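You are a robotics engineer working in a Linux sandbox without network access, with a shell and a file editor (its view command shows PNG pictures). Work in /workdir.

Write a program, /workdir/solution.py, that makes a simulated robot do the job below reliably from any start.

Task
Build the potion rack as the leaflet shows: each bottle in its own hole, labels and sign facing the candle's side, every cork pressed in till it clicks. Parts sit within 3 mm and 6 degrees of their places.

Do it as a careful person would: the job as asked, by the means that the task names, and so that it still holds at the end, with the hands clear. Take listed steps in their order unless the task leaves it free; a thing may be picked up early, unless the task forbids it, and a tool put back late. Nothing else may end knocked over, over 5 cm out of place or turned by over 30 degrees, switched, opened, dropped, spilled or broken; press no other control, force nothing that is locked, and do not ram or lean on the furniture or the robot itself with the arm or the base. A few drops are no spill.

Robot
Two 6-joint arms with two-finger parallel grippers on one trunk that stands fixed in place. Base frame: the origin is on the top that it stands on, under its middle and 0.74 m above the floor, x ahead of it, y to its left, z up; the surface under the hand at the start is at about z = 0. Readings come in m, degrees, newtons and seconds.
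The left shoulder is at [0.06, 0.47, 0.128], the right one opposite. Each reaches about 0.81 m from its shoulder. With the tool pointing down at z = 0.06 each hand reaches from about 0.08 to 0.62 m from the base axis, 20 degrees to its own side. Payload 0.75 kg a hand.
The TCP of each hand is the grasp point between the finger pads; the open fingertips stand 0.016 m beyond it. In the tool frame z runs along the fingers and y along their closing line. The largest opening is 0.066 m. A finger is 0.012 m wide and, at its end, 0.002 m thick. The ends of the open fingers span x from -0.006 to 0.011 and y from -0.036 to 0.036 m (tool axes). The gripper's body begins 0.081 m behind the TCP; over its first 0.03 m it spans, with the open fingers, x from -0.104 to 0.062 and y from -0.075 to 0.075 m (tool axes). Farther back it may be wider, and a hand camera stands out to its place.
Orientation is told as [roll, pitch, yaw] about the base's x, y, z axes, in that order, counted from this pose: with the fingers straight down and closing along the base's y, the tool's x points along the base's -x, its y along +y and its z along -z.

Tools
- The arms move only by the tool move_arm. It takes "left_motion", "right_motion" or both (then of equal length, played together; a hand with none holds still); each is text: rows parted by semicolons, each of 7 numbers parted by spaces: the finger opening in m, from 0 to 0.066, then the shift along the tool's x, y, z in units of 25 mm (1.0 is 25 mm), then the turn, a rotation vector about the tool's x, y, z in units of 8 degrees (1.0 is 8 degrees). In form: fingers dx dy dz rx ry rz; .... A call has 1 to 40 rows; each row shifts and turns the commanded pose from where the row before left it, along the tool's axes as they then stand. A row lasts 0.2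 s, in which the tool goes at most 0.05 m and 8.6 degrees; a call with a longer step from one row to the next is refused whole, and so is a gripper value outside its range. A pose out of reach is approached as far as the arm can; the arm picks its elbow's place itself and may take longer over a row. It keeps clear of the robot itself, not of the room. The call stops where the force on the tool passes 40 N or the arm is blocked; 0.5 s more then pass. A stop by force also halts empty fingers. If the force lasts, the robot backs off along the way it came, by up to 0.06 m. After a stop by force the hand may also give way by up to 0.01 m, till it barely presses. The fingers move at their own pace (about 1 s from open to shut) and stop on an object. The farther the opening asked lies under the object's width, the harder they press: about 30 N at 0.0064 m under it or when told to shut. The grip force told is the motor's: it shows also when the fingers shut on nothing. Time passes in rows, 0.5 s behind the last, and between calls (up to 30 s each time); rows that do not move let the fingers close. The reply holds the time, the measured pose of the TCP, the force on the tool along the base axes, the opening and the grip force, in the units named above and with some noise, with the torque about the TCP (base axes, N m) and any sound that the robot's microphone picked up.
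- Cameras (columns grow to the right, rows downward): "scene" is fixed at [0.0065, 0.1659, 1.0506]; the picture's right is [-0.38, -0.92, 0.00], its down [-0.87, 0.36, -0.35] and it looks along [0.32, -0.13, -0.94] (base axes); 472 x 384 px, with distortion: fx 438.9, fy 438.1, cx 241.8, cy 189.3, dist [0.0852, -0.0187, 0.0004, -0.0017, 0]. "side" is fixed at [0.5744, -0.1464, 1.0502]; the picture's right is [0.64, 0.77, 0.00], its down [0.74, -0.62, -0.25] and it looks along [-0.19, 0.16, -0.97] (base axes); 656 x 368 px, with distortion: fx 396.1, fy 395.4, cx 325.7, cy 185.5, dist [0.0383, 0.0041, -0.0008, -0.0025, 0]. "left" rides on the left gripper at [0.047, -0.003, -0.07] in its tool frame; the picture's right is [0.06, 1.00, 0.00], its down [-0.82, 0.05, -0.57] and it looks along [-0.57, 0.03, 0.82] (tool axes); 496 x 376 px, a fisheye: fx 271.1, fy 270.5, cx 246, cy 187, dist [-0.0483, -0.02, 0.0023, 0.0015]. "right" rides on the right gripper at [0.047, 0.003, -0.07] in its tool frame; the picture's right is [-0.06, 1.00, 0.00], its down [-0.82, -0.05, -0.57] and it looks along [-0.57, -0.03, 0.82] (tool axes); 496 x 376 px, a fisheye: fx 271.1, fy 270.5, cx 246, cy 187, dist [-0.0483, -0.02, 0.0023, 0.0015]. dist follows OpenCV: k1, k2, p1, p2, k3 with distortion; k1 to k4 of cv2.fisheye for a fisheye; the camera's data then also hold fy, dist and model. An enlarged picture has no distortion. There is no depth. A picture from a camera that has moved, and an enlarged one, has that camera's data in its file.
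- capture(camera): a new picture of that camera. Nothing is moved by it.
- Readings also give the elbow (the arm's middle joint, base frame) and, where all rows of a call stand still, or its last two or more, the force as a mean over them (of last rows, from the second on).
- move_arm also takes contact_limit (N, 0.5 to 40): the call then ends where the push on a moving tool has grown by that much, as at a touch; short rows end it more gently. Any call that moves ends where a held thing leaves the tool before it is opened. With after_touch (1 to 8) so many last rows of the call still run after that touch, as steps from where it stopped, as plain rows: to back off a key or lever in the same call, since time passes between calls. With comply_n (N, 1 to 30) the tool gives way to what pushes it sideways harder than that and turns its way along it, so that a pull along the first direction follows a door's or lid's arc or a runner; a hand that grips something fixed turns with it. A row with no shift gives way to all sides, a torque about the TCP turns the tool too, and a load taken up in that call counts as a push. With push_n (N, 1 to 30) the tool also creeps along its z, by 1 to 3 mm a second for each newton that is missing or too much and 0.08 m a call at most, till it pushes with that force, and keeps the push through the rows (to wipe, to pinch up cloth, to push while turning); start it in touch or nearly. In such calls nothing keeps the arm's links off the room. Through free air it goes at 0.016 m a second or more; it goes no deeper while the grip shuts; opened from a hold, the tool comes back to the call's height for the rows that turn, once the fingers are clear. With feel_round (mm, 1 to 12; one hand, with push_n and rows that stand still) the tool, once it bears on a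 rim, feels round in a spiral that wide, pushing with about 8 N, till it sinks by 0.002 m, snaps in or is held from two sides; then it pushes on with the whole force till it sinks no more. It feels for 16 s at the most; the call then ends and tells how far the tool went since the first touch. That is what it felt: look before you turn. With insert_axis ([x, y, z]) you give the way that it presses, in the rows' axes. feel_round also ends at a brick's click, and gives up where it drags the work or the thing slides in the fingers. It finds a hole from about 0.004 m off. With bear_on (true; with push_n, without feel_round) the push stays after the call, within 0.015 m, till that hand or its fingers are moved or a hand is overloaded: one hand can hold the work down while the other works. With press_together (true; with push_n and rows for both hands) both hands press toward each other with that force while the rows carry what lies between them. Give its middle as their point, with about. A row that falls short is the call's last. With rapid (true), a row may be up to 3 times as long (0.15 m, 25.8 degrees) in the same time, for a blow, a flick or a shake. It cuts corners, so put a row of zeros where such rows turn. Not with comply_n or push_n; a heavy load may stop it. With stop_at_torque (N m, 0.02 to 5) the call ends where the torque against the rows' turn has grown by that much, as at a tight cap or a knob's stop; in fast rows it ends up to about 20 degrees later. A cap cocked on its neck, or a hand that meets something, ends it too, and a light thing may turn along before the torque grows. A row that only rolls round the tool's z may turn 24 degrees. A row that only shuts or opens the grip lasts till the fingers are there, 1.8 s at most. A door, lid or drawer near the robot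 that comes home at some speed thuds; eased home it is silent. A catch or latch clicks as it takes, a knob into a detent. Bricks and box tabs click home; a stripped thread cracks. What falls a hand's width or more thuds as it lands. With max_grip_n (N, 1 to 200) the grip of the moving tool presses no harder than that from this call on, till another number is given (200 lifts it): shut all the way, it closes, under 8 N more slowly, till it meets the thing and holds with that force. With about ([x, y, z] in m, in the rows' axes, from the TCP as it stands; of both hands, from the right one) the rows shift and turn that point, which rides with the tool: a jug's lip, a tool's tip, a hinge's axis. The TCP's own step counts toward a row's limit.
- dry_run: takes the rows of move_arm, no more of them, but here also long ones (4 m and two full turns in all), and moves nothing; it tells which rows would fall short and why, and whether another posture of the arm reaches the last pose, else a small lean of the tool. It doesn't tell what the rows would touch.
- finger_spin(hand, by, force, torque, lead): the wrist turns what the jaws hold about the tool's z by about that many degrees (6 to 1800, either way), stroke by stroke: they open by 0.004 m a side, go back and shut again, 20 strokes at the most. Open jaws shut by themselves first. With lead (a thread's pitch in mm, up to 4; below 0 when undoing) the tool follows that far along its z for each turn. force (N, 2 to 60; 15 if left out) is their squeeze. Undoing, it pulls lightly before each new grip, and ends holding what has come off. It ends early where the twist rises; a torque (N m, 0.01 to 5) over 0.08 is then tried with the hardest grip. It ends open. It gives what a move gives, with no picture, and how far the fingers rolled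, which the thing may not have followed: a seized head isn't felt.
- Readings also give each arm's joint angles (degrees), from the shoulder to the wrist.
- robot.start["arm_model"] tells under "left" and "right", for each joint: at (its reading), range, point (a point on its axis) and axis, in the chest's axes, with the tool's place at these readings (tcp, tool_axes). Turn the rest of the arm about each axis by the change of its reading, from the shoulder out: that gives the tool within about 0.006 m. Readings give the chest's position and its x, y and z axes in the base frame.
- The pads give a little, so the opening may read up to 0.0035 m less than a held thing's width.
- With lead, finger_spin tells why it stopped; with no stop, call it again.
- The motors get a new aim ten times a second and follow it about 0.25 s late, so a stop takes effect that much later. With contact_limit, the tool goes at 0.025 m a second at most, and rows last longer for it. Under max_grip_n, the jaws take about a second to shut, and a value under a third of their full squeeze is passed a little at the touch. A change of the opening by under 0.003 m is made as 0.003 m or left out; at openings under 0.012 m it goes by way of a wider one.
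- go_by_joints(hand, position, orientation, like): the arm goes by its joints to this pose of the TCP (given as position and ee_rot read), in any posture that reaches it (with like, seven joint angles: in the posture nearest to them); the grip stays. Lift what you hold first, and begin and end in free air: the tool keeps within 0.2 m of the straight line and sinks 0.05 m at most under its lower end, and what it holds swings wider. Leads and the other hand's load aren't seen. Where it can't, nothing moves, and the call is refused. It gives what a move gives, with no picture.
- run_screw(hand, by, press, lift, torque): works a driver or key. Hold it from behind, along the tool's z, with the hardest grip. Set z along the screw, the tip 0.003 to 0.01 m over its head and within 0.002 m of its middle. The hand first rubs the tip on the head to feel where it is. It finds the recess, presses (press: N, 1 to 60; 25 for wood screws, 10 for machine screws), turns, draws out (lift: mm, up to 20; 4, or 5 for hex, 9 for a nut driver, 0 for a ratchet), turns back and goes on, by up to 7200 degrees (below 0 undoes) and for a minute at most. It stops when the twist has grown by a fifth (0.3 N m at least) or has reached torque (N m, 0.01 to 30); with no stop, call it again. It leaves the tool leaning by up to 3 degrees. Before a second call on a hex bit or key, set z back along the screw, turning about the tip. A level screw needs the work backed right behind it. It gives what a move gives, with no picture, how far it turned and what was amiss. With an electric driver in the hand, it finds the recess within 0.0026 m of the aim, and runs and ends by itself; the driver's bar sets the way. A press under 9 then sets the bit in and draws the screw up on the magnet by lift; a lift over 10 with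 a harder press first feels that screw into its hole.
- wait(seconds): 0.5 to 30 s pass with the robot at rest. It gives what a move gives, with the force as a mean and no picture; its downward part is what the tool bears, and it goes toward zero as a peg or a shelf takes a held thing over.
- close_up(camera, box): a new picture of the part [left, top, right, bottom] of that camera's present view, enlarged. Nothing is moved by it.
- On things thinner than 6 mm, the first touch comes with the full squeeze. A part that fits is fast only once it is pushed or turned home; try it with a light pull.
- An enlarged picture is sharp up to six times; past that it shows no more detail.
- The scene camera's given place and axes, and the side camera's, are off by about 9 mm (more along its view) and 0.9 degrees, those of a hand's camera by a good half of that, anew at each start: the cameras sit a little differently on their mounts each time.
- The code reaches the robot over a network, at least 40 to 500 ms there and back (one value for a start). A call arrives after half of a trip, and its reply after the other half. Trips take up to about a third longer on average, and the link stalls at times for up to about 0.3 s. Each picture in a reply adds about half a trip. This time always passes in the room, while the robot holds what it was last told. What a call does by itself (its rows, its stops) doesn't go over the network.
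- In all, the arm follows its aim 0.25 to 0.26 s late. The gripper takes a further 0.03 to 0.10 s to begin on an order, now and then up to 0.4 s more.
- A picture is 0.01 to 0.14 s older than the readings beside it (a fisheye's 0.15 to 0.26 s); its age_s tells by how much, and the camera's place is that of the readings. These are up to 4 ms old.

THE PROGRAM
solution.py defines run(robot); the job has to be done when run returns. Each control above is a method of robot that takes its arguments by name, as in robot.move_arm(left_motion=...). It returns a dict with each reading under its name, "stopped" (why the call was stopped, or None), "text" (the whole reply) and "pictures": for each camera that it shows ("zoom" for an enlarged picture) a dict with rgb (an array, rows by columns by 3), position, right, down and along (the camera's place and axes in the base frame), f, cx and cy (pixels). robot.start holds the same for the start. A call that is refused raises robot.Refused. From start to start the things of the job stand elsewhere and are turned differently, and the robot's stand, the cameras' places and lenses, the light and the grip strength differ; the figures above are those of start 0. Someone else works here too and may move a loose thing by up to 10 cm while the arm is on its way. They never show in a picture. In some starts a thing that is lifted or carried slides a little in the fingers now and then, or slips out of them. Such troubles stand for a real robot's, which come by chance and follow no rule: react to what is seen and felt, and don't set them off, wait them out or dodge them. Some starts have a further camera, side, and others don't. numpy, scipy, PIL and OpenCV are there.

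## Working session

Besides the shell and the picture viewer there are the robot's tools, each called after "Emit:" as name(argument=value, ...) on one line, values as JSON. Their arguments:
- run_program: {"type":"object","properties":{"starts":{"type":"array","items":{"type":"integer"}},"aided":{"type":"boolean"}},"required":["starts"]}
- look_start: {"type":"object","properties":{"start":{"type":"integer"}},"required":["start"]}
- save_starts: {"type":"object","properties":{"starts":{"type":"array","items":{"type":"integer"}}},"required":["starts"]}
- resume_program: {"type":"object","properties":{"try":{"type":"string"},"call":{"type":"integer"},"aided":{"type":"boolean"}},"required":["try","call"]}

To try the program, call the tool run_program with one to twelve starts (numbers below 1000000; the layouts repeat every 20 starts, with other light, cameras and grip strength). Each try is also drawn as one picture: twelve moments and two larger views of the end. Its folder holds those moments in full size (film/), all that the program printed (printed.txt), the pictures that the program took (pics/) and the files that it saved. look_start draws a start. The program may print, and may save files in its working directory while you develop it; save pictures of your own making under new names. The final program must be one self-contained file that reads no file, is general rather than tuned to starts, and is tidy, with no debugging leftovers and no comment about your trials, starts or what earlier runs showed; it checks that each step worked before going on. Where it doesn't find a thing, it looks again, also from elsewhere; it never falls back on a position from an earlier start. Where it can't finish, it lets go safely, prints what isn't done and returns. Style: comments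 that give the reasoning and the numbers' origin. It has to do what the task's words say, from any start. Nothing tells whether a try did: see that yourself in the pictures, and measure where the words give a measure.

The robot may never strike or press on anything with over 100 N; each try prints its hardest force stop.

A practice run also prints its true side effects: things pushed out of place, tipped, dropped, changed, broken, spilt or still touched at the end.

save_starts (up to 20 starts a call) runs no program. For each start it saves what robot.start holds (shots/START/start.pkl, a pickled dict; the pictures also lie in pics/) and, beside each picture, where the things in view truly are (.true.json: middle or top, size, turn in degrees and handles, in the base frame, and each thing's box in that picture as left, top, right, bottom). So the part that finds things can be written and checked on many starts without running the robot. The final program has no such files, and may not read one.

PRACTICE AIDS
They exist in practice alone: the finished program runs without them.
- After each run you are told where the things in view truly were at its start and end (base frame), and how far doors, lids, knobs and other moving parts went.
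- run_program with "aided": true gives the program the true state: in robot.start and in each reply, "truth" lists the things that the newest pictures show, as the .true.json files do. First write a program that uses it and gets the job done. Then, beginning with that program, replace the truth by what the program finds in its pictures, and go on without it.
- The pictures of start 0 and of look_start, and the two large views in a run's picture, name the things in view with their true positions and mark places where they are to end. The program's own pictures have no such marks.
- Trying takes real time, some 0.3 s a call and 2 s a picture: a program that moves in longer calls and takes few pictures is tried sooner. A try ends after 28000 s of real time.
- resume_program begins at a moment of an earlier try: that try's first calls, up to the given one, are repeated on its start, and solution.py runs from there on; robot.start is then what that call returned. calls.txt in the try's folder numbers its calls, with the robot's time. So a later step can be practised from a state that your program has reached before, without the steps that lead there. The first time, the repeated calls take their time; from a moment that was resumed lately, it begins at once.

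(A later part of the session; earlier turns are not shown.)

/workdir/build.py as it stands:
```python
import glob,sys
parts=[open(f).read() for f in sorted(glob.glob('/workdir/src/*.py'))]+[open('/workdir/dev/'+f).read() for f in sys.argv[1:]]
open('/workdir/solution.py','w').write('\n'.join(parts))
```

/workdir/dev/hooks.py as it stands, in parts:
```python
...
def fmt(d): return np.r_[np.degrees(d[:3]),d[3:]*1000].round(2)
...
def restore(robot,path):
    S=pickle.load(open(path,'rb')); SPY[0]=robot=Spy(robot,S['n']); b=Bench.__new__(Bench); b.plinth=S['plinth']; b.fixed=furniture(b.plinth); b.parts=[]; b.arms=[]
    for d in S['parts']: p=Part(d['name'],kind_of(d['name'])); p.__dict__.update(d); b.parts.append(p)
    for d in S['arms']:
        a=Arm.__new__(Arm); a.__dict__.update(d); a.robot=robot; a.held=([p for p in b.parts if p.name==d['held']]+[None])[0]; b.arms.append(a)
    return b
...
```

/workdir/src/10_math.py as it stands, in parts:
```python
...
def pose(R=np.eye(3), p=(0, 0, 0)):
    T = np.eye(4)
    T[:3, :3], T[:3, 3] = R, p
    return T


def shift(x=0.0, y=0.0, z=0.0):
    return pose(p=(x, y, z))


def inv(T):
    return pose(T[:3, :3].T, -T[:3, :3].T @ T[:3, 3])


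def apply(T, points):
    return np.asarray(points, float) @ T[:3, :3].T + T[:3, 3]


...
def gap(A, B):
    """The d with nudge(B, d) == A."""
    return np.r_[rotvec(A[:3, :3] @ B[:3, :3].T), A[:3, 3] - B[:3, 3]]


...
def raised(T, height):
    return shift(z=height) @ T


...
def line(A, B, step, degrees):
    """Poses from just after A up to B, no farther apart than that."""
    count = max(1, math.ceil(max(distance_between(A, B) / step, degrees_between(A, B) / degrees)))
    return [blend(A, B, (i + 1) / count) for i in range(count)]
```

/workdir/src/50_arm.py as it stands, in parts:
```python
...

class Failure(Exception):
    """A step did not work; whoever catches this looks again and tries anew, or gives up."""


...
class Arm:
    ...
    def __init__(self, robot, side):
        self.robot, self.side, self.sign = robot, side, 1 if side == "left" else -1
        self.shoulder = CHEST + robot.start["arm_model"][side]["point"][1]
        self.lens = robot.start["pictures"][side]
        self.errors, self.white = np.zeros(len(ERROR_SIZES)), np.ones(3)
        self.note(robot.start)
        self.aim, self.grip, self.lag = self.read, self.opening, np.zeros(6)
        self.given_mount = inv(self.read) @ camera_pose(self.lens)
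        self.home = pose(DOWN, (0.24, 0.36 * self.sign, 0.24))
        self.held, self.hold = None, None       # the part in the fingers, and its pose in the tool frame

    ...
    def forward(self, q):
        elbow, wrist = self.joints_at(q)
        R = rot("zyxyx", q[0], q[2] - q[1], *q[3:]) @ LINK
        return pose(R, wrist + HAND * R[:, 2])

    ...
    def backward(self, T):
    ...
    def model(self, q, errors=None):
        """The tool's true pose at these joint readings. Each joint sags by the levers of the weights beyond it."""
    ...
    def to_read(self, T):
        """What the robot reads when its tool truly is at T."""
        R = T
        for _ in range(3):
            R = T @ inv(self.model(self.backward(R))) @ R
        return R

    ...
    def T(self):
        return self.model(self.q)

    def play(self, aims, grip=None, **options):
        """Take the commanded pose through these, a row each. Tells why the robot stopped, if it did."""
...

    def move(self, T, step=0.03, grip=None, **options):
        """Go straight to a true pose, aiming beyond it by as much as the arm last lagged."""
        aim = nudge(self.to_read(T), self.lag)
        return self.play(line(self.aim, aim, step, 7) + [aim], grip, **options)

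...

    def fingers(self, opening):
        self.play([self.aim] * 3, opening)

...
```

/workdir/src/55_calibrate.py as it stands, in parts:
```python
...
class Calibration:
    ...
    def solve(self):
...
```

```bash
cd /workdir && python - <<'E'
s=open('src/50_arm.py').read()
a=s.index('    def move(self, T'); b=s.index('    def fingers(self')
s=s[:a]+'''    def drive(self, path, **options):
        """Take the joints through these readings. Friction lets each trail its command, so the command leads by
        that much, in the direction in which the joint is going."""
        last, lead, aims = self.q, self.backward(self.aim) - self.q, []
        run = np.zeros(6)
        for i, q in enumerate(path):
            ahead = path[min(i + 2, len(path) - 1)] - last
            lead = np.where(np.abs(ahead) < 0.06, lead, np.where(ahead > 0, self.trail[1], self.trail[0]))
            run = np.where(run * (q - last) < 0, 0, run) + q - last
            aims.append(self.forward(q + lead))
            last = q
        stopped = self.play(aims + aims[-1:], **options)
        lag = self.backward(self.aim) - self.q
        if not stopped and self.free:
            self.trail += 0.3 * np.array([run < -1, run > 1]) * np.clip(lag - self.trail, -0.8, 0.8)
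        return stopped

    def joints_for(self, T):
        return self.backward(self.to_read(T))

    def move(self, T, step=0.01, **options):
        """Go straight to a true pose."""
        return self.drive([self.joints_for(P) for P in line(self.T, T, step, 5)], **options)

    def follow(self, legs):
        """Go along lists of true poses, with a still row after each so that the corners aren't cut."""
        return self.drive([self.joints_for(T) for leg in legs for T in leg + leg[-1:] * (len(leg) > 1)])

    def joint_steps(self, point, target):
        """By how much the three big joints must turn to bring a point of the tool frame to a target."""
        steps = np.zeros(3)
        for _ in range(2):
            q = self.q + np.r_[steps, 0, 0, 0]
            at = apply(self.model(q), point)
            J = np.array([apply(self.model(q + d), point) - at for d in 0.1 * np.eye(6)[:3]]).T / 0.1
            steps += np.linalg.solve(J, target - at)
        return steps, J

    def push_joints(self, steps, rows=1):
        """Turn joints by small steps: first take up the slack if a joint isn't yet pulling that way."""
        aim = self.backward(self.aim)
        taut = np.where(steps > 0, np.maximum(aim, self.q + self.trail[1]), np.minimum(aim, self.q + self.trail[0]))
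        taut = np.where(steps == 0, aim, taut)
        return self.play([self.forward(taut + steps * (i + 1) / rows) for i in range(rows)])

    def steer(self, point, target, within, height=None):
        """Bring a point of the tool frame to where the shoulder alone, in sinking, takes it to the target; with
        height (a tolerance) take it there too. The wrist is left alone: its joints stick and then jump by 2 mm."""
        for self.count in range(14):
            steps, J = self.joint_steps(point, target)
            needed = np.abs(steps) * np.linalg.norm(J, axis=0) > (within, height or math.inf, within)
            if not needed.any():
                return True
            self.push_joints(np.r_[0.7 * steps * needed, 0, 0, 0])
        return False

'''+s[b:]
s=s.replace("self.aim, self.grip, self.lag = self.read, self.opening, np.zeros(6)","self.aim, self.grip, self.trail, self.free = self.read, self.opening, TRAIL.copy(), True")
s=s.replace("\n\nclass Failure","# By how many degrees each joint trails its command when it falls and when it rises; refined as the arm moves.\nTRAIL = np.array([[-0.12, 0.0, -0.25, -0.15, -0.2, -0.2], [0.12, 1.5, 0.25, 0.15, 0.2, 0.2]])\n\n\nclass Failure",1)
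open('src/50_arm.py','w').write(s)
E
cat > dev/e4.py <<'E'
def run(robot):
    b=restore(robot,'/workdir/runs/012_start0/ck_hover.pkl'); a=b.arms[0]; p=a.held; rel=shift(.012,-.097,-.009); rng=np.random.default_rng(0)
    a.trail=TRAIL.copy(); a.free=True; goal=b.plinth@rel; tip=a.hold[:3,3]; E=[]
    for trial in range(14):
        G=shift(*rng.normal(size=3)*.004)@raised(goal,.03)
        a.move(raised(G,.035)@inv(a.hold)); q=a.joints_for(G@inv(a.hold))
        a.drive([a.q+(q+[0,.7,0,0,0,0]-a.q)*t for t in(.33,.66,1)]); s0,J=a.joint_steps(tip,G[:3,3]); n=np.linalg.norm(J,axis=0)
        ok=a.steer(tip,G[:3,3],.0003); s1,J=a.joint_steps(tip,G[:3,3]); c=a.count
        a.push_joints(np.r_[0,s1[1],0,0,0,0],3); s2,J=a.joint_steps(tip,G[:3,3]); 
        ok2=a.steer(tip,G[:3,3],.0008,.001); s3,J=a.joint_steps(tip,G[:3,3])
        print((s0*n*1000).round(1),c,(s1*n*1000).round(1),'drop',(s2*n*1000).round(1),a.count,(s3*n*1000).round(1),fmt(gap(a.T@a.hold,G))[:3])
    print(a.trail)
E
python build.py hooks.py e4.py; python -c "import solution"
```

```text
(no output)
```

Emit:
resume_program(try="012_start0", call=55, aided=true)

```text
start 0: the program ran to its end; ended at 297 s after 191 calls; force stops 0; side effects: po end1 is still touched; picture: runs/015_start0/film.png
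truly, at the start (base frame, m): rack end middle [0.46, 0.275, 0.069], turned -90.0 degrees; rack end middle [0.46, -0.305, 0.069], turned -90.0 degrees; holed shelf middle [0.237, -0.015, 0.018], turned -90.0 degrees; potion bottle middle [0.574, 0.299, 0.033], turned -45.0 degrees; potion bottle middle [0.211, -0.394, 0.033], turned -139.0 degrees; potion bottle middle [0.264, 0.26, 0.041], turned 153.0 degrees; potion bottle middle [0.486, -0.163, 0.041], turned -86.0 degrees; potions sign middle [0.47, -0.015, 0.027], turned -90.0 degrees; resin candle middle [0.563, -0.291, 0.03], turned 22.0 degrees; cork stopper middle [0.171, -0.088, 0.01], turned 13.0 degrees; cork stopper middle [0.219, -0.275, 0.018], turned 14.0 degrees; cork stopper middle [0.374, 0.2, 0.018], turned 121.0 degrees; cork stopper middle [0.305, -0.228, 0.018], turned 58.0 degrees; potion rack plinth middle [0.335, -0.015, 0.015], turned -90.0 degrees; potion project board middle [0.355, -0.015, 0.008], turned -90.0 degrees; potion leaflet middle [0.616, -0.015, 0.133], turned -90.0 degrees
truly, at the end (base frame, m): rack end middle [0.46, 0.275, 0.069], turned -90.0 degrees; rack end middle [0.353, -0.117, 0.105], turned -90.0 degrees; holed shelf middle [0.237, -0.015, 0.018], turned -90.0 degrees; potion bottle middle [0.574, 0.299, 0.033], turned -45.0 degrees; potion bottle middle [0.211, -0.394, 0.033], turned -139.0 degrees; potion bottle middle [0.264, 0.26, 0.041], turned 153.0 degrees; potion bottle middle [0.486, -0.163, 0.041], turned -86.0 degrees; potions sign middle [0.47, -0.015, 0.027], turned -90.0 degrees; resin candle middle [0.563, -0.291, 0.03], turned 22.0 degrees; cork stopper middle [0.171, -0.088, 0.01], turned 13.0 degrees; cork stopper middle [0.219, -0.275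, 0.018], turned 14.0 degrees; cork stopper middle [0.374, 0.2, 0.018], turned 121.0 degrees; cork stopper middle [0.305, -0.228, 0.018], turned 58.0 degrees; potion rack plinth middle [0.335, -0.015, 0.015], turned -90.0 degrees; potion project board middle [0.355, -0.015, 0.008], turned -90.0 degrees; purple t-shirt middle [0.333, 0.479, 0.032], its own corners (two of the hem, then the upper outer ends) [[0.254, 0.475, 0.001], [0.326, 0.483, 0.001], [0.382, 0.381, 0.001], [0.278, 0.556, 0.001]], the middle of its top edge [0.417, 0.457, 0.005], 20% lying open
[-0.1  3.3  0.4] 7 [-0.1  1.   0.1] drop [-0.2  0.8 -0.2] 0 [-0.2  0.8 -0.2] [ 0.16  0.13 -0.12]
[ 0.  -6.6 -1.7] 13 [-0.1 -9.1  1.1] drop [-0.3  6.   4. ] 4 [ 0.5  0.4 -0.3] [-0.14 -0.26  0.27]
[-0.3 -1.1  0.2] 0 [-0.3 -1.1  0.2] drop [-0.3  4.8  1.3] 6 [0.3 0.5 0.2] [ 0.27 -0.07 -0.02]
[ 0.1 -3.6 -1.1] 2 [0.1 0.1 0.3] drop [ 0.2 -1.2 -1.2] 5 [ 0.5 -0.6  0.6] [ 0.34 -0.19 -0.12]
[ 0.2 -0.9  0. ] 0 [ 0.2 -0.9  0. ] drop [0.2 5.7 1.1] 11 [-0.4  0.2  0.5] [ 0.12 -0.3   0.28]
[-1.4  2.1  0.7] 13 [-0.2  3.8  3.6] drop [-0.1  4.1  5.8] 2 [-0.5 -0.1 -0.3] [ 0.25  0.03 -0.02]
[-0.3  1.8  2. ] 13 [0.1 3.7 0.5] drop [ 0.   3.7 -1.2] 2 [ 0.   0.7 -0.5] [-0.04  0.13  0.07]
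[-0.4 -5.4  2.4] 9 [ 0.  -5.   0.2] drop [-0.5  3.6  2.6] 10 [-0.2 -0.4  0.1] [0.19 0.17 0.28]
[ 0.2 -1.8 -1. ] 8 [-0.   2.5 -0.2] drop [ 0.   3.  -1.9] 1 [-0.6  0.3 -0.5] [ 0.16 -0.27  0.08]
[-0.5  1.3  1.9] 6 [-0.2  4.1  0.2] drop [0.  3.5 1.2] 2 [-0.2  0.7 -0.3] [ 0.04  0.01 -0.23]
[ 0.6 -2.8 -3.3] 1 [-0.1 -0.5  0.2] drop [-0.1  5.9  4.5] 4 [ 0.  -0.3 -0.7] [ 0.14 -0.38  0.18]
[-0.7 -2.8 -0.7] 5 [-0.3 -3.1  0.2] drop [ 0.7  3.8 -1.2] 3 [ 0.7  0.1 -0.3] [ 0.36 -0.06 -0.02]
[-0.5  0.5  0.4] 1 [-0.1  0.8 -0.3] drop [-0.   1.3 -1.4] 1 [0.4 0.8 0.5] [ 0.15 -0.08 -0.12]
[-0.1 -1.9 -1.2] 13 [-0.4  3.7  0.1] drop [-0.2  2.1  0.9] 3 [-0.3  0.8  0.3] [ 0.29 -0.02  0.38]
[[-0.159  0.    -0.826 -0.15  -0.162 -0.285]
 [ 0.12   2.52   0.176  0.15   0.529  0.2  ]]
```

```bash
cd /workdir && wc -l src/*.py dev/*.py && cat src/00* src/10_math.py src/20_shapes.py src/30_parts.py
```

```text
  102 src/10_math.py
  103 src/20_shapes.py
   95 src/30_parts.py
  207 src/40_vision.py
  194 src/50_arm.py
   55 src/55_calibrate.py
  117 src/60_room.py
   41 src/62_kinds.py
   25 src/70_bench.py
   46 src/75_hands.py
   18 dev/a1.py
   13 dev/a2.py
   32 dev/a3.py
    6 dev/a4.py
   15 dev/c1.py
   19 dev/c2.py
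   38 dev/col.py
   30 dev/e1.py
   35 dev/e2.py
   16 dev/e3.py
   12 dev/e4.py
   47 dev/f1.py
   19 dev/g1.py
   27 dev/g2.py
   63 dev/hooks.py
   35 dev/kin.py
   23 dev/lib.py
   14 dev/m1.py
   10 dev/m2.py
   18 dev/meas.py
   43 dev/rect.py
   54 dev/x_base.py
 1572 total
import collections
import functools
import itertools
import math

import cv2
import numpy as np
from scipy.spatial import ConvexHull
from scipy.spatial.transform import Rotation

MM = 0.001
EX, EY, EZ = np.eye(3)
DOWN = np.diag([-1.0, 1.0, -1.0])       # the tool's axes at roll = pitch = yaw = 0


# ------------------------------------------------------------------ poses (4 x 4 matrices)

def rot(axes, *degrees):
    """Turns about the named axes, each as the turns before have left it."""
    R = np.eye(3)
    for axis, angle in zip(axes, degrees):
        c, s = math.cos(math.radians(angle)), math.sin(math.radians(angle))
        R = R @ (((1, 0, 0), (0, c, -s), (0, s, c)) if axis == "x" else
                 ((c, 0, s), (0, 1, 0), (-s, 0, c)) if axis == "y" else ((c, -s, 0), (s, c, 0), (0, 0, 1)))
    return R


def turn(vector):
    return cv2.Rodrigues(np.array(vector, float))[0]


def rotvec(R):
    return Rotation.from_matrix(R).as_rotvec()


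def unit(v):
    return v / np.maximum(np.linalg.norm(v, axis=-1, keepdims=True), 1e-12)


def pose(R=np.eye(3), p=(0, 0, 0)):
    T = np.eye(4)
    T[:3, :3], T[:3, 3] = R, p
    return T


def shift(x=0.0, y=0.0, z=0.0):
    return pose(p=(x, y, z))


def inv(T):
    return pose(T[:3, :3].T, -T[:3, :3].T @ T[:3, 3])


def apply(T, points):
    return np.asarray(points, float) @ T[:3, :3].T + T[:3, 3]


def nudge(T, d):
    """T turned by d[:3] about its own origin and shifted by d[3:], both in the outer frame's axes."""
    return pose(turn(d[:3]) @ T[:3, :3], T[:3, 3] + d[3:])


def gap(A, B):
    """The d with nudge(B, d) == A."""
    return np.r_[rotvec(A[:3, :3] @ B[:3, :3].T), A[:3, 3] - B[:3, 3]]


def blend(A, B, t):
    return nudge(A, gap(B, A) * t)


def skew(v):
    return np.array([[0, -v[2], v[1]], [v[2], 0, -v[0]], [-v[1], v[0], 0]])


def spread(degrees, mm):
    """A pose covariance from standard deviations: one or three for the turn, one or three for the shift."""
    return np.diag(np.r_[np.radians(degrees) * np.ones(3), np.multiply(mm, MM) * np.ones(3)] ** 2)


def tilt_of(T):
    """Degrees between a pose's z and the vertical."""
    return np.degrees(np.arccos(np.clip(T[2, 2], -1, 1)))



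def raised(T, height):
    return shift(z=height) @ T


def degrees_between(A, B):
    return np.degrees(np.linalg.norm(gap(A, B)[:3]))


def distance_between(A, B):
    return np.linalg.norm(A[:3, 3] - B[:3, 3])


def line(A, B, step, degrees):
    """Poses from just after A up to B, no farther apart than that."""
    count = max(1, math.ceil(max(distance_between(A, B) / step, degrees_between(A, B) / degrees)))
    return [blend(A, B, (i + 1) / count) for i in range(count)]

# ------------------------------------------------------------------ shapes

TONES = (None, "red", "green", "blue", "purple", "orange", "slate", "black")


class Shape:
    """A part as the cameras see it: its edges, each with the normals of its two faces, and convex solids that
    hide what lies behind them. It is built in mm and kept in m."""

    def __init__(self, tone=None):
        self.tone = tone                # the colour expected just inside the edges that are added next
        self.rows, self.solids, self.corners = [], [], []

    def edge(self, a, b, n1, n2, smooth=False):
        """Long edges are kept in pieces, so that those outside a picture can be left out."""
        stops = np.linspace(a, b, 2 + int(np.linalg.norm(np.subtract(b, a)) / 47)) * MM
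        self.rows += [np.r_[p, q, n1, n2, smooth, TONES.index(self.tone)] for p, q in zip(stops, stops[1:])]

    def add(self, other, T=np.eye(4)):
        """Take in a finished shape at a pose."""
        E, R = other.edges, T[:3, :3].T
        self.rows += list(np.c_[apply(T, E[:, :3]), apply(T, E[:, 3:6]), E[:, 6:9] @ R, E[:, 9:12] @ R, E[:, 12:]])
        self.solids += [planes @ inv(T) for planes in other.solids]
        self.corners += [apply(T, points) for points in other.corners]
        return self

    def solid(self, points):
        points = np.array(points, float) * MM
        self.solids.append(np.unique(ConvexHull(points).equations.round(6), axis=0))
        self.corners.append(points)
        return self

    def loft(self, low, high, smooth=False, rims=(True, True)):
        """The wall between two outlines that run anticlockwise seen from the high side (clockwise for a hole)."""
        low, high = np.array(low, float), np.array(high, float)
        low2, high2 = np.roll(low, -1, 0), np.roll(high, -1, 0)
        normals = unit(np.cross(low2 - low + high2 - high, high - low + high2 - low2))
        axis = unit(np.cross(low, low2).sum(0) + np.cross(high, high2).sum(0))
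        axis *= np.sign(axis @ (high - low).mean(0))
        for i, n in enumerate(normals):
            self.edge(low[i], high[i], normals[i - 1], n, smooth)
            if rims[0]:
                self.edge(low[i], low2[i], n, -axis)
            if rims[1]:
                self.edge(high[i], high2[i], n, axis)
        return self

    def plate(self, outline, z0, z1, axes=np.eye(3), solid=True, **options):
        """An outline drawn out from z0 to z1; the rows of axes are the directions of its x, y and z."""
        low, high = (np.c_[outline, np.full(len(outline), z)] @ axes for z in (z0, z1))
        if solid:
            self.solid(np.r_[low, high])
        return self.loft(low, high, **options)

    def face(self, outline, z):
        """The outline of an upward face, whatever lies beyond it."""
        for a, b in zip(outline, np.roll(outline, -1, 0)):
            outward = unit(np.array([b[1] - a[1], a[0] - b[0], 0]))
            self.edge(np.r_[a, z], np.r_[b, z], EZ, unit(0.05 * outward - EZ))
        return self

    def lathe(self, r0, z0, r1, z1, **options):
        low, high = np.c_[circle(r0), np.full(32, z0)], np.c_[circle(r1), np.full(32, z1)]
        return self.solid(np.r_[low[::2], high[::2]]).loft(low, high, smooth=True, **options)

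    def done(self):
        self.edges = np.array(self.rows).reshape(-1, 14)
        self.points = np.concatenate(self.corners)
        self.middle = (self.points.min(0) + self.points.max(0)) / 2
        self.radius = np.linalg.norm(self.points - self.middle, axis=1).max()
        return self

    def hides(self, eye, points, margin):
        """Which of the points lie behind a solid grown by margin; eye and points are in the shape's frame."""
        hidden = np.zeros(len(points), bool)
        for planes in self.solids:
            outside = planes[:, :3] @ eye + planes[:, 3] - margin
            rate = (points - eye) @ planes[:, :3].T
            at = -outside / np.where(np.abs(rate) < 1e-12, 1e-12, rate)
            enter = np.where(rate < 0, at, 0).max(1)
            hidden |= enter < np.where(rate >= 0, at, 1).min(1).clip(max=1)
        return hidden

    def distance(self, points):
        """How far each point lies outside the shape (a little less than that off its corners)."""
        return np.min([(points @ planes[:, :3].T + planes[:, 3]).max(1) for planes in self.solids], axis=0)


def circle(r, x=0.0, y=0.0):
    a = np.arange(32) * np.pi / 16
    return np.c_[x + r * np.cos(a), y + r * np.sin(a)]


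def rect(half_x, half_y, x=0.0, y=0.0):
    return np.array([(-1, -1), (1, -1), (1, 1), (-1, 1)]) * (half_x, half_y) + (x, y)


def mirrored(half):
    """An anticlockwise outline from its right half, given from the bottom up."""
    half = np.array(half, float)
    return np.r_[half, half[::-1] * (-1, 1)]


# ------------------------------------------------------------------ the kit (mm, measured in enlarged pictures)
# Every part's frame is that of its place in the finished rack: z up, x away from the candle's side, the origin in
# the middle of the underside. The plinth's and the board's origins lie in their top faces.

def block(half_x, half_y, z0, z1, x=0.0, y=0.0):
    return np.concatenate([np.c_[rect(half_x, half_y, x, y), [z] * 4] for z in (z0, z1)])


def plinth_shape():
    s = Shape("slate").solid(block(42, 118, -13, 0))
    for outline in (rect(42, 118), rect(18.2, 3.2, 12, 97)[::-1], rect(18.2, 3.2, 12, -97)[::-1],
                    circle(8.3, -29, -62)[::-1]):
        s.face(outline, 0)
    return s.done()


def shelf_shape():
    s = Shape("orange").face(rect(27, 108), 4)
    holes = [(3.4, -97)] + [(15.5, y) for y in (-69, -23, 23, 69)] + [(3.4, 97)]
    for half, y in holes:
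        s.face(rect(15.5, half, 0, y)[::-1], 4)
    sides = [-108] + [y + k * half for half, y in holes for k in (-1, 1)] + [108]
    for a, b in zip(sides[::2], sides[1::2]):
        s.solid(block(16, (b - a) / 2, 0, 4, 0, (a + b) / 2))
    for x in (-21.25, 21.25):
        s.solid(block(5.75, 108, 0, 4, x))
    return s.done()


def upright_plate(tone, half, pieces, thickness, axes):
    """A flat part on edge, from the right half of its outline and the stretches of that which span convex pieces."""
    s, half = Shape(tone), np.array(half, float)
    s.plate(mirrored(half), -thickness / 2, thickness / 2, axes, solid=False)
    for piece in pieces:
        outline = mirrored(half[piece])
        s.solid(np.concatenate([np.c_[outline, [k * thickness / 2] * len(outline)] @ axes for k in (-1, 1)]))
    return s.done()


def end_shape():
    half = [(16.3, 0), (18, 1.7), (18, 9), (27, 9), (27, 27), (15.3, 27), (10.4, 117), (6.4, 123), (2.4, 118),
            (2.4, 107)]
    return upright_plate("black", half, ([0, 1, 2], [3, 4], [5, 6, 7]), 6, np.array([EX, EZ, -EY]))


def sign_shape():
    half = [(91.7, 0), (93.5, 2.5), (93.5, 6), (100.5, 6), (100.5, 2.5), (102.3, 0), (108, 0), (108, 24), (41, 38)]
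    return upright_plate("purple", half, ([0, 2], [2, 6, 7, 8]), 4, np.array([EY, EZ, EX]))


def bottle_shape(tone):
    """The 30 mm body has rounded edges, so its outline is that of a slightly smaller box."""
    s = Shape(tone).plate(rect(14.8, 14.8), 0.2, 53).lathe(8.7, 53, 8.7, 63.8, rims=(False, False)).lathe(10, 63.8, 10, 66)
    return s.add(Shape().face(circle(6.4)[::-1], 66).solid(block(1, 1, 1, 2)).done()).done()


def cork_shape():
    return Shape().lathe(6.2, 0.4, 6.2, 8.1, rims=(True, False)).lathe(9.5, 8.1, 9.5, 18.6).done()


def candle_shape():
    s = Shape().lathe(8, 0.2, 8, 43.3)
    return s.lathe(0.8, 43.3, 3.3, 49.3, rims=(False, False)).lathe(3.3, 49.3, 0.4, 60, rims=(False, False)).done()


def board_shape():
    return Shape().solid(block(165, 330, -8, 0)).face(rect(165, 330), 0).done()


# A finger's sections as (z, x from, x to, y from, y to) in the tool frame, y counted from half the opening.
FINGER = ((-81, -22, 22, 3, 24), (-48, -29, 29, 5, 24), (-20, -15.25, 14.8, 3.6, 18), (16, -2.2, 7.8, 0, 1.7))


def finger_sections(opening):
    return [[np.c_[rect((x1 - x0) / 2, (y1 - y0) / 2, (x0 + x1) / 2, side * ((y0 + y1) / 2 + opening / MM / 2)), [z] * 4]
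             for z, x0, x1, y0, y1 in FINGER] for side in (1, -1)]


def fingers_shape(opening):
    s = Shape("black")
    for base, root, middle, tip in finger_sections(opening):
        s.solid(np.r_[base, root, middle]).solid(np.r_[middle, tip]).loft(middle, tip, rims=(False, True))
    return s.done()


PLINTH, SHELF, END, SIGN, BOARD = plinth_shape(), shelf_shape(), end_shape(), sign_shape(), board_shape()
CORK, CANDLE = cork_shape(), candle_shape()
COLOURS = ("green", "purple", "red", "blue")
BOTTLES = {colour: bottle_shape(colour) for colour in COLOURS}
BOARD_TOP, PLINTH_TOP = 8 * MM, 21 * MM
BOARD_RGB = np.array([150.0, 100.0, 60.0])
# Where the kit is laid out on its board, from the middle of the plinth's top.
BOARD_AT, SHELF_AT, SIGN_AT = shift(0.02, 0, -0.013), shift(-0.098, 0, -0.005), shift(0.135, 0, -0.013)
END_AT = {side: shift(0.125, 0.29 * side, -0.013) for side in (1, -1)}cat: 'src/00*': No such file or directory
```

```bash
cd /workdir && cat src/40_vision.py
```

```text
# ------------------------------------------------------------------ fitting shapes to pictures

OPPONENT = np.array([[1 / 3, 1 / 3, 1 / 3], [1, -1, 0], [0.5, 0.5, -1]], np.float32)


def ramp(x, zero, one):
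    return np.clip((x - zero) / (one - zero), 0, 1)


def tone_map(rgb, name):
    """Colours are told by u = log(red / green) and v = log(blue / green), which shading leaves alone. With the
    board balanced to BOARD_RGB, wood of any shade lies near u + 0.3 v = 0.2, v < -0.25."""
    log = np.log(rgb + 4)
    u, v, light = log[..., 0] - log[..., 1], log[..., 2] - log[..., 1], rgb.mean(-1)
    return {
        "red": lambda: ramp(u + 0.5 * v, 0.36, 0.52) * ramp(v, 0.1, -0.05) * ramp(u, 0.55, 0.7),
        "green": lambda: ramp(u + 0.3 * v, 0.0, -0.14) * ramp(v, -0.2, -0.35),
        "blue": lambda: ramp(v - u, -0.2, 0.0) * ramp(u, 0.2, 0.1) * ramp(light, 25, 35),
        "purple": lambda: ramp(v + 0.5 * u, 0.16, 0.32) * ramp(v, -0.15, -0.03) * ramp(u, 0.25, 0.35),
        "orange": lambda: ramp(u + 0.3 * v, 0.29, 0.38) * ramp(v, -0.4, -0.55) * ramp(u + 0.5 * v, 0.6, 0.45),
        "slate": lambda: ramp(v, -0.3, -0.15) * ramp(light, 18, 32) * ramp(np.abs(u - 0.28), 0.25, 0.15),
        "black": lambda: ramp(rgb[..., 0], 90, 55),
    }[name]().astype(np.float32)


class View:
    """An enlarged (so undistorted) picture, and the pose of its camera in the frame that the fits are made in."""

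    def __init__(self, picture, T, white=(1, 1, 1)):
        self.f, self.centre = picture["f"], np.array([picture["cx"], picture["cy"]]) - 0.5
        self.rgb = picture["rgb"].astype(np.float32) / np.float32(white)
        self.size = np.array(self.rgb.shape[1::-1])
        self.colour = cv2.GaussianBlur(self.rgb, (0, 0), 0.6) @ OPPONENT.T
        self.T, self.tones = T, {}

    def project(self, points):
        local = apply(inv(self.T), points)
        return local[..., :2] / np.maximum(local[..., 2:], 1e-3) * self.f + self.centre

    def depth(self, point):
        return (point - self.T[:3, 3]) @ self.T[:3, 2]

    def ray(self, pixel):
        pixel = np.asarray(pixel, float)
        return np.concatenate([(pixel - self.centre) / self.f, np.ones(pixel.shape[:-1] + (1,))], -1) @ self.T[:3, :3].T

    def at_height(self, pixel, z):
        ray = self.ray(pixel)
        return self.T[:3, 3] + ray * (z - self.T[2, 3]) / ray[..., 2:]

    def inside(self, pixels, border=0):
        return np.all((pixels >= border) & (pixels <= self.size - 1 - border), axis=-1)

    def tone(self, name):
        """How well each pixel has that colour, from 0 to 1."""
        if name not in self.tones:
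            self.tones[name] = tone_map(cv2.GaussianBlur(self.rgb, (0, 0), 1.0), name)
        return self.tones[name]


def sample(image, pixels):
    pixels = np.asarray(pixels, np.float32)
    flat = pixels.reshape(len(pixels), -1, 2)
    values = cv2.remap(image, flat[..., 0], flat[..., 1], cv2.INTER_LINEAR, borderMode=cv2.BORDER_REPLICATE)
    return values.reshape(pixels.shape[:-1] + image.shape[2:])


def unseen(view, points, others, margin=1.5 * MM):
    """Which points lie behind one of the others, a list of (shape, pose)."""
    hidden = np.zeros(len(points), bool)
    eye, rays = view.T[:3, 3], unit(points - view.T[:3, 3])
    for shape, T in others:
        to_middle = apply(T, shape.middle) - eye
        near = np.linalg.norm(np.cross(rays, to_middle), axis=1) < shape.radius + 2 * margin
        if near.any():
            hidden[near] |= shape.hides(apply(inv(T), eye), apply(inv(T), points[near]), margin)
    return hidden


class Outline:
    """Points along those edges of a shape that a view shows."""

    def __init__(self, view, shape, T, others=(), count=260):
        E = shape.edges
        eye = apply(inv(T), view.T[:3, 3])
        front1, front2 = (np.sum((eye - E[:, :3]) * E[:, k:k + 3], 1) > 0 for k in (6, 9))
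        a, b = view.project(apply(T, E[:, :3])), view.project(apply(T, E[:, 3:6]))
        ahead = np.minimum(view.depth(apply(T, E[:, :3])), view.depth(apply(T, E[:, 3:6]))) > 0.01
        framed = np.all((np.maximum(a, b) > 0) & (np.minimum(a, b) < view.size), axis=1)
        shown = ahead & framed & ((front1 != front2) | (front1 & (E[:, 12] == 0)))
        length = np.where(shown, np.linalg.norm(b - a, axis=1), 0)
        ends = np.cumsum(length)
        along = np.arange(2.0, ends[-1], np.clip(ends[-1] / count, 3.0, 9.0))
        i = np.searchsorted(ends, along)
        t = 1 - (ends[i] - along) / length[i]
        local = E[i, :3] + t[:, None] * (E[i, 3:6] - E[i, :3])
        lifted = local + 0.3 * MM * unit(E[i, 6:9] + E[i, 9:12])
        pixels = view.project(apply(T, local))
        keep = view.inside(pixels, 3) & ~shape.hides(eye, lifted, -0.05 * MM)
        keep[keep] = ~unseen(view, apply(T, lifted[keep]), others)
        alike = [other for other in others if shape.tone and other[0].tone == shape.tone]    # no edge shows against these
        keep[keep] = ~unseen(view, apply(T, eye + 9 * (local[keep] - eye)), alike)
        i, self.local, self.pixels = i[keep], local[keep], pixels[keep]
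        normal = unit(b - a)[i][:, ::-1] * (1, -1)
        outward = view.project(apply(T, lifted[keep])) - self.pixels
        self.normal = normal * np.where(np.sum(normal * outward, 1) < 0, -1, 1)[:, None]
        self.rim = (front1 != front2)[i]                       # on the silhouette, as against a crease
        self.brink = np.sum(E[i, 6:9] * E[i, 9:12], 1) < -0.99  # of a face, with its own shaded wall perhaps beyond
        self.tones = E[i, 13].astype(int)
        self.view, self.shape, self.index, self.t = view, shape, i, t[keep]

    def __len__(self):
        return len(self.local)

    def slopes(self, T):
        """How far each point moves along its normal, in pixels, for a nudge of the pose."""
        points = apply(T, self.local)
        local = apply(inv(self.view.T), points)
        z = local[:, 2:]
        across = np.c_[self.normal, -np.sum(self.normal * local[:, :2], 1, keepdims=True) / z] * self.view.f / z
        across = across @ self.view.T[:3, :3].T
        return np.c_[np.cross(points - T[:3, 3], across), across]

    def evidence(self, reach):
        """For each point and each whole-pixel offset along its normal, how much it looks like that edge (0 to 1),
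        and the offset refined to a part of a pixel. Averaging along the edge mutes stripes and dots."""
        steps = np.arange(-reach - 2, reach + 3)
        line = self.pixels[:, None] + steps[:, None] * self.normal[:, None]
        tangent = self.normal[:, None, ::-1] * (1, -1)
        profile = sum(sample(self.view.colour, line + k * tangent) for k in (-2.5, -1.2, 0, 1.2, 2.5)) / 5
        step = np.linalg.norm(profile[:, 2:] - profile[:, :-2], axis=2)
        before, peak, after = step[:, :-2], step[:, 1:-1], step[:, 2:]
        contrast = peak / (profile[:, 2:-2, 0] + 25)
        score = contrast ** 2 / (contrast ** 2 + 0.06 ** 2) * (peak >= before) * (peak > after)
        darker = ramp(profile[:, 4:, 0] / (profile[:, :-4, 0] + 1), 0.8, 0.6)
        for tone in set(self.tones) - {0}:
            own = self.tones == tone
            inner, outer = (sample(self.view.tone(TONES[tone]), line[own, 2:-2] + k * self.normal[own, None])
                            for k in (-2.5, 2.5))
            ends = np.maximum(1 - 0.85 * outer, darker[own] * self.brink[own, None])
            if TONES[tone] == "black":          # shade looks black too, but less so
                ends = 0.4 + 0.6 * ramp((profile[own, 4:, 0] + 3) / (profile[own, :-4, 0] + 3), 1.05, 1.3)
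            score[own] *= np.where(self.rim[own, None], inner * ends, 0.5 * np.minimum(inner, outer))
        fine = 0.5 * (after - before) / np.maximum(2 * peak - before - after, 1e-6)
        return score * self.view.inside(line[:, 2:-2], 1), steps[2:-2] + fine.clip(-0.5, 0.5)

    def slide(self, reach):
        """The shift in the picture, within reach pixels, at which the edges are best met, and how well."""
        score = self.evidence(int(reach * 1.42) + 2)[0].astype(np.float32)
        score = cv2.GaussianBlur(cv2.dilate(score, np.ones((1, 3))), (7, 1), 1.2)
        grid = np.arange(-reach, reach + 1, 1 + reach // 30)
        shifts = np.stack(np.meshgrid(grid, grid), -1).reshape(-1, 2)
        columns = np.rint(self.normal @ shifts.T).astype(int) + score.shape[1] // 2
        total = np.take_along_axis(score, columns, 1).mean(0) * (1 - 0.1 * np.sum(shifts ** 2, 1) / reach ** 2)
        return shifts[total.argmax()], total.max()


class Fit:
    """A shape's pose from the edges in some views. info is what the pictures alone tell about it (an inverse
    covariance), support the share of the silhouette that was found where the pose puts it."""

    def __init__(self, shape, guess, cov, views, others=(), start=None, widths=(5.0, 3.0, 2.0, 1.3, 1.0)):
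        self.T, self.info, self.pull = (guess if start is None else start), np.zeros((6, 6)), np.zeros(6)
        self.support, self.count, self.cov = 0.0, 0, cov
        prior = np.linalg.inv(cov)
        for width in widths:
            self.outlines = [o for o in (Outline(v, shape, self.T, others) for v in views) if len(o) >= 8]
            if not self.outlines:
                self.support = 0.0
                return
            J, offset, weight = (np.concatenate(x) for x in zip(*(self.match(o, width) for o in self.outlines)))
            off, d = gap(self.T, guess), np.zeros(6)
            for _ in range(4):
                # Neighbouring points err together, so each counts as if it were good to 1.5 pixels only.
                w = weight / (1 + ((offset - J @ d) / (0.6 * width)) ** 2) / 1.5 ** 2
                self.info = J.T @ (J * w[:, None])
                d = np.linalg.solve(self.info + prior, J.T @ (w * offset) - prior @ off)
            self.T, left = nudge(self.T, d), offset - J @ d
            self.pull, self.cov = J.T @ (w * left), np.linalg.inv(self.info + prior)
            rim = np.concatenate([o.rim for o in self.outlines])
            self.found = (weight > 0.2) & (np.abs(left) < 1.5)
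            self.count, self.support = int(self.found.sum()), self.found[rim].sum() / max(rim.sum(), 12)

    def match(self, outline, width):
        score, offset = outline.evidence(int(2.5 * width) + 1)
        best = np.argmax(score * np.exp(-0.5 * (offset / (1.5 * width)) ** 2), 1)
        rows = np.arange(len(best))
        return outline.slopes(self.T), offset[rows, best], score[rows, best]


def locate(shape, guess, cov, views, others=(), starts=None, keep=2):
    """Fit a shape whose pose is known only roughly: first slide each starting pose over the first picture, as far
    as cov allows, then refine the most promising ones."""
    view, slid = views[0], []
    for T in starts or [guess]:
        outline = Outline(view, shape, T, others, 160)
        if len(outline) >= 8:
            J = outline.slopes(T)
            wander = np.sqrt(np.percentile(np.sum(J[:, 3:] @ cov[3:, 3:] * J[:, 3:], 1), 80))
            pixels, score = outline.slide(int(np.clip(2.5 * wander, 6, 110)))
            depth = view.depth(apply(T, outline.local.mean(0)))
            slid.append((score, pose(T[:3, :3], T[:3, 3] + view.T[:3, :2] @ pixels * depth / view.f), T))
    slid.sort(key=lambda s: -s[0])
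    fits = [Fit(shape, T, cov, views, others, start) for _, start, T in slid[:keep] + [(0, guess, guess)]]
    return max(fits, key=lambda fit: fit.support)
```

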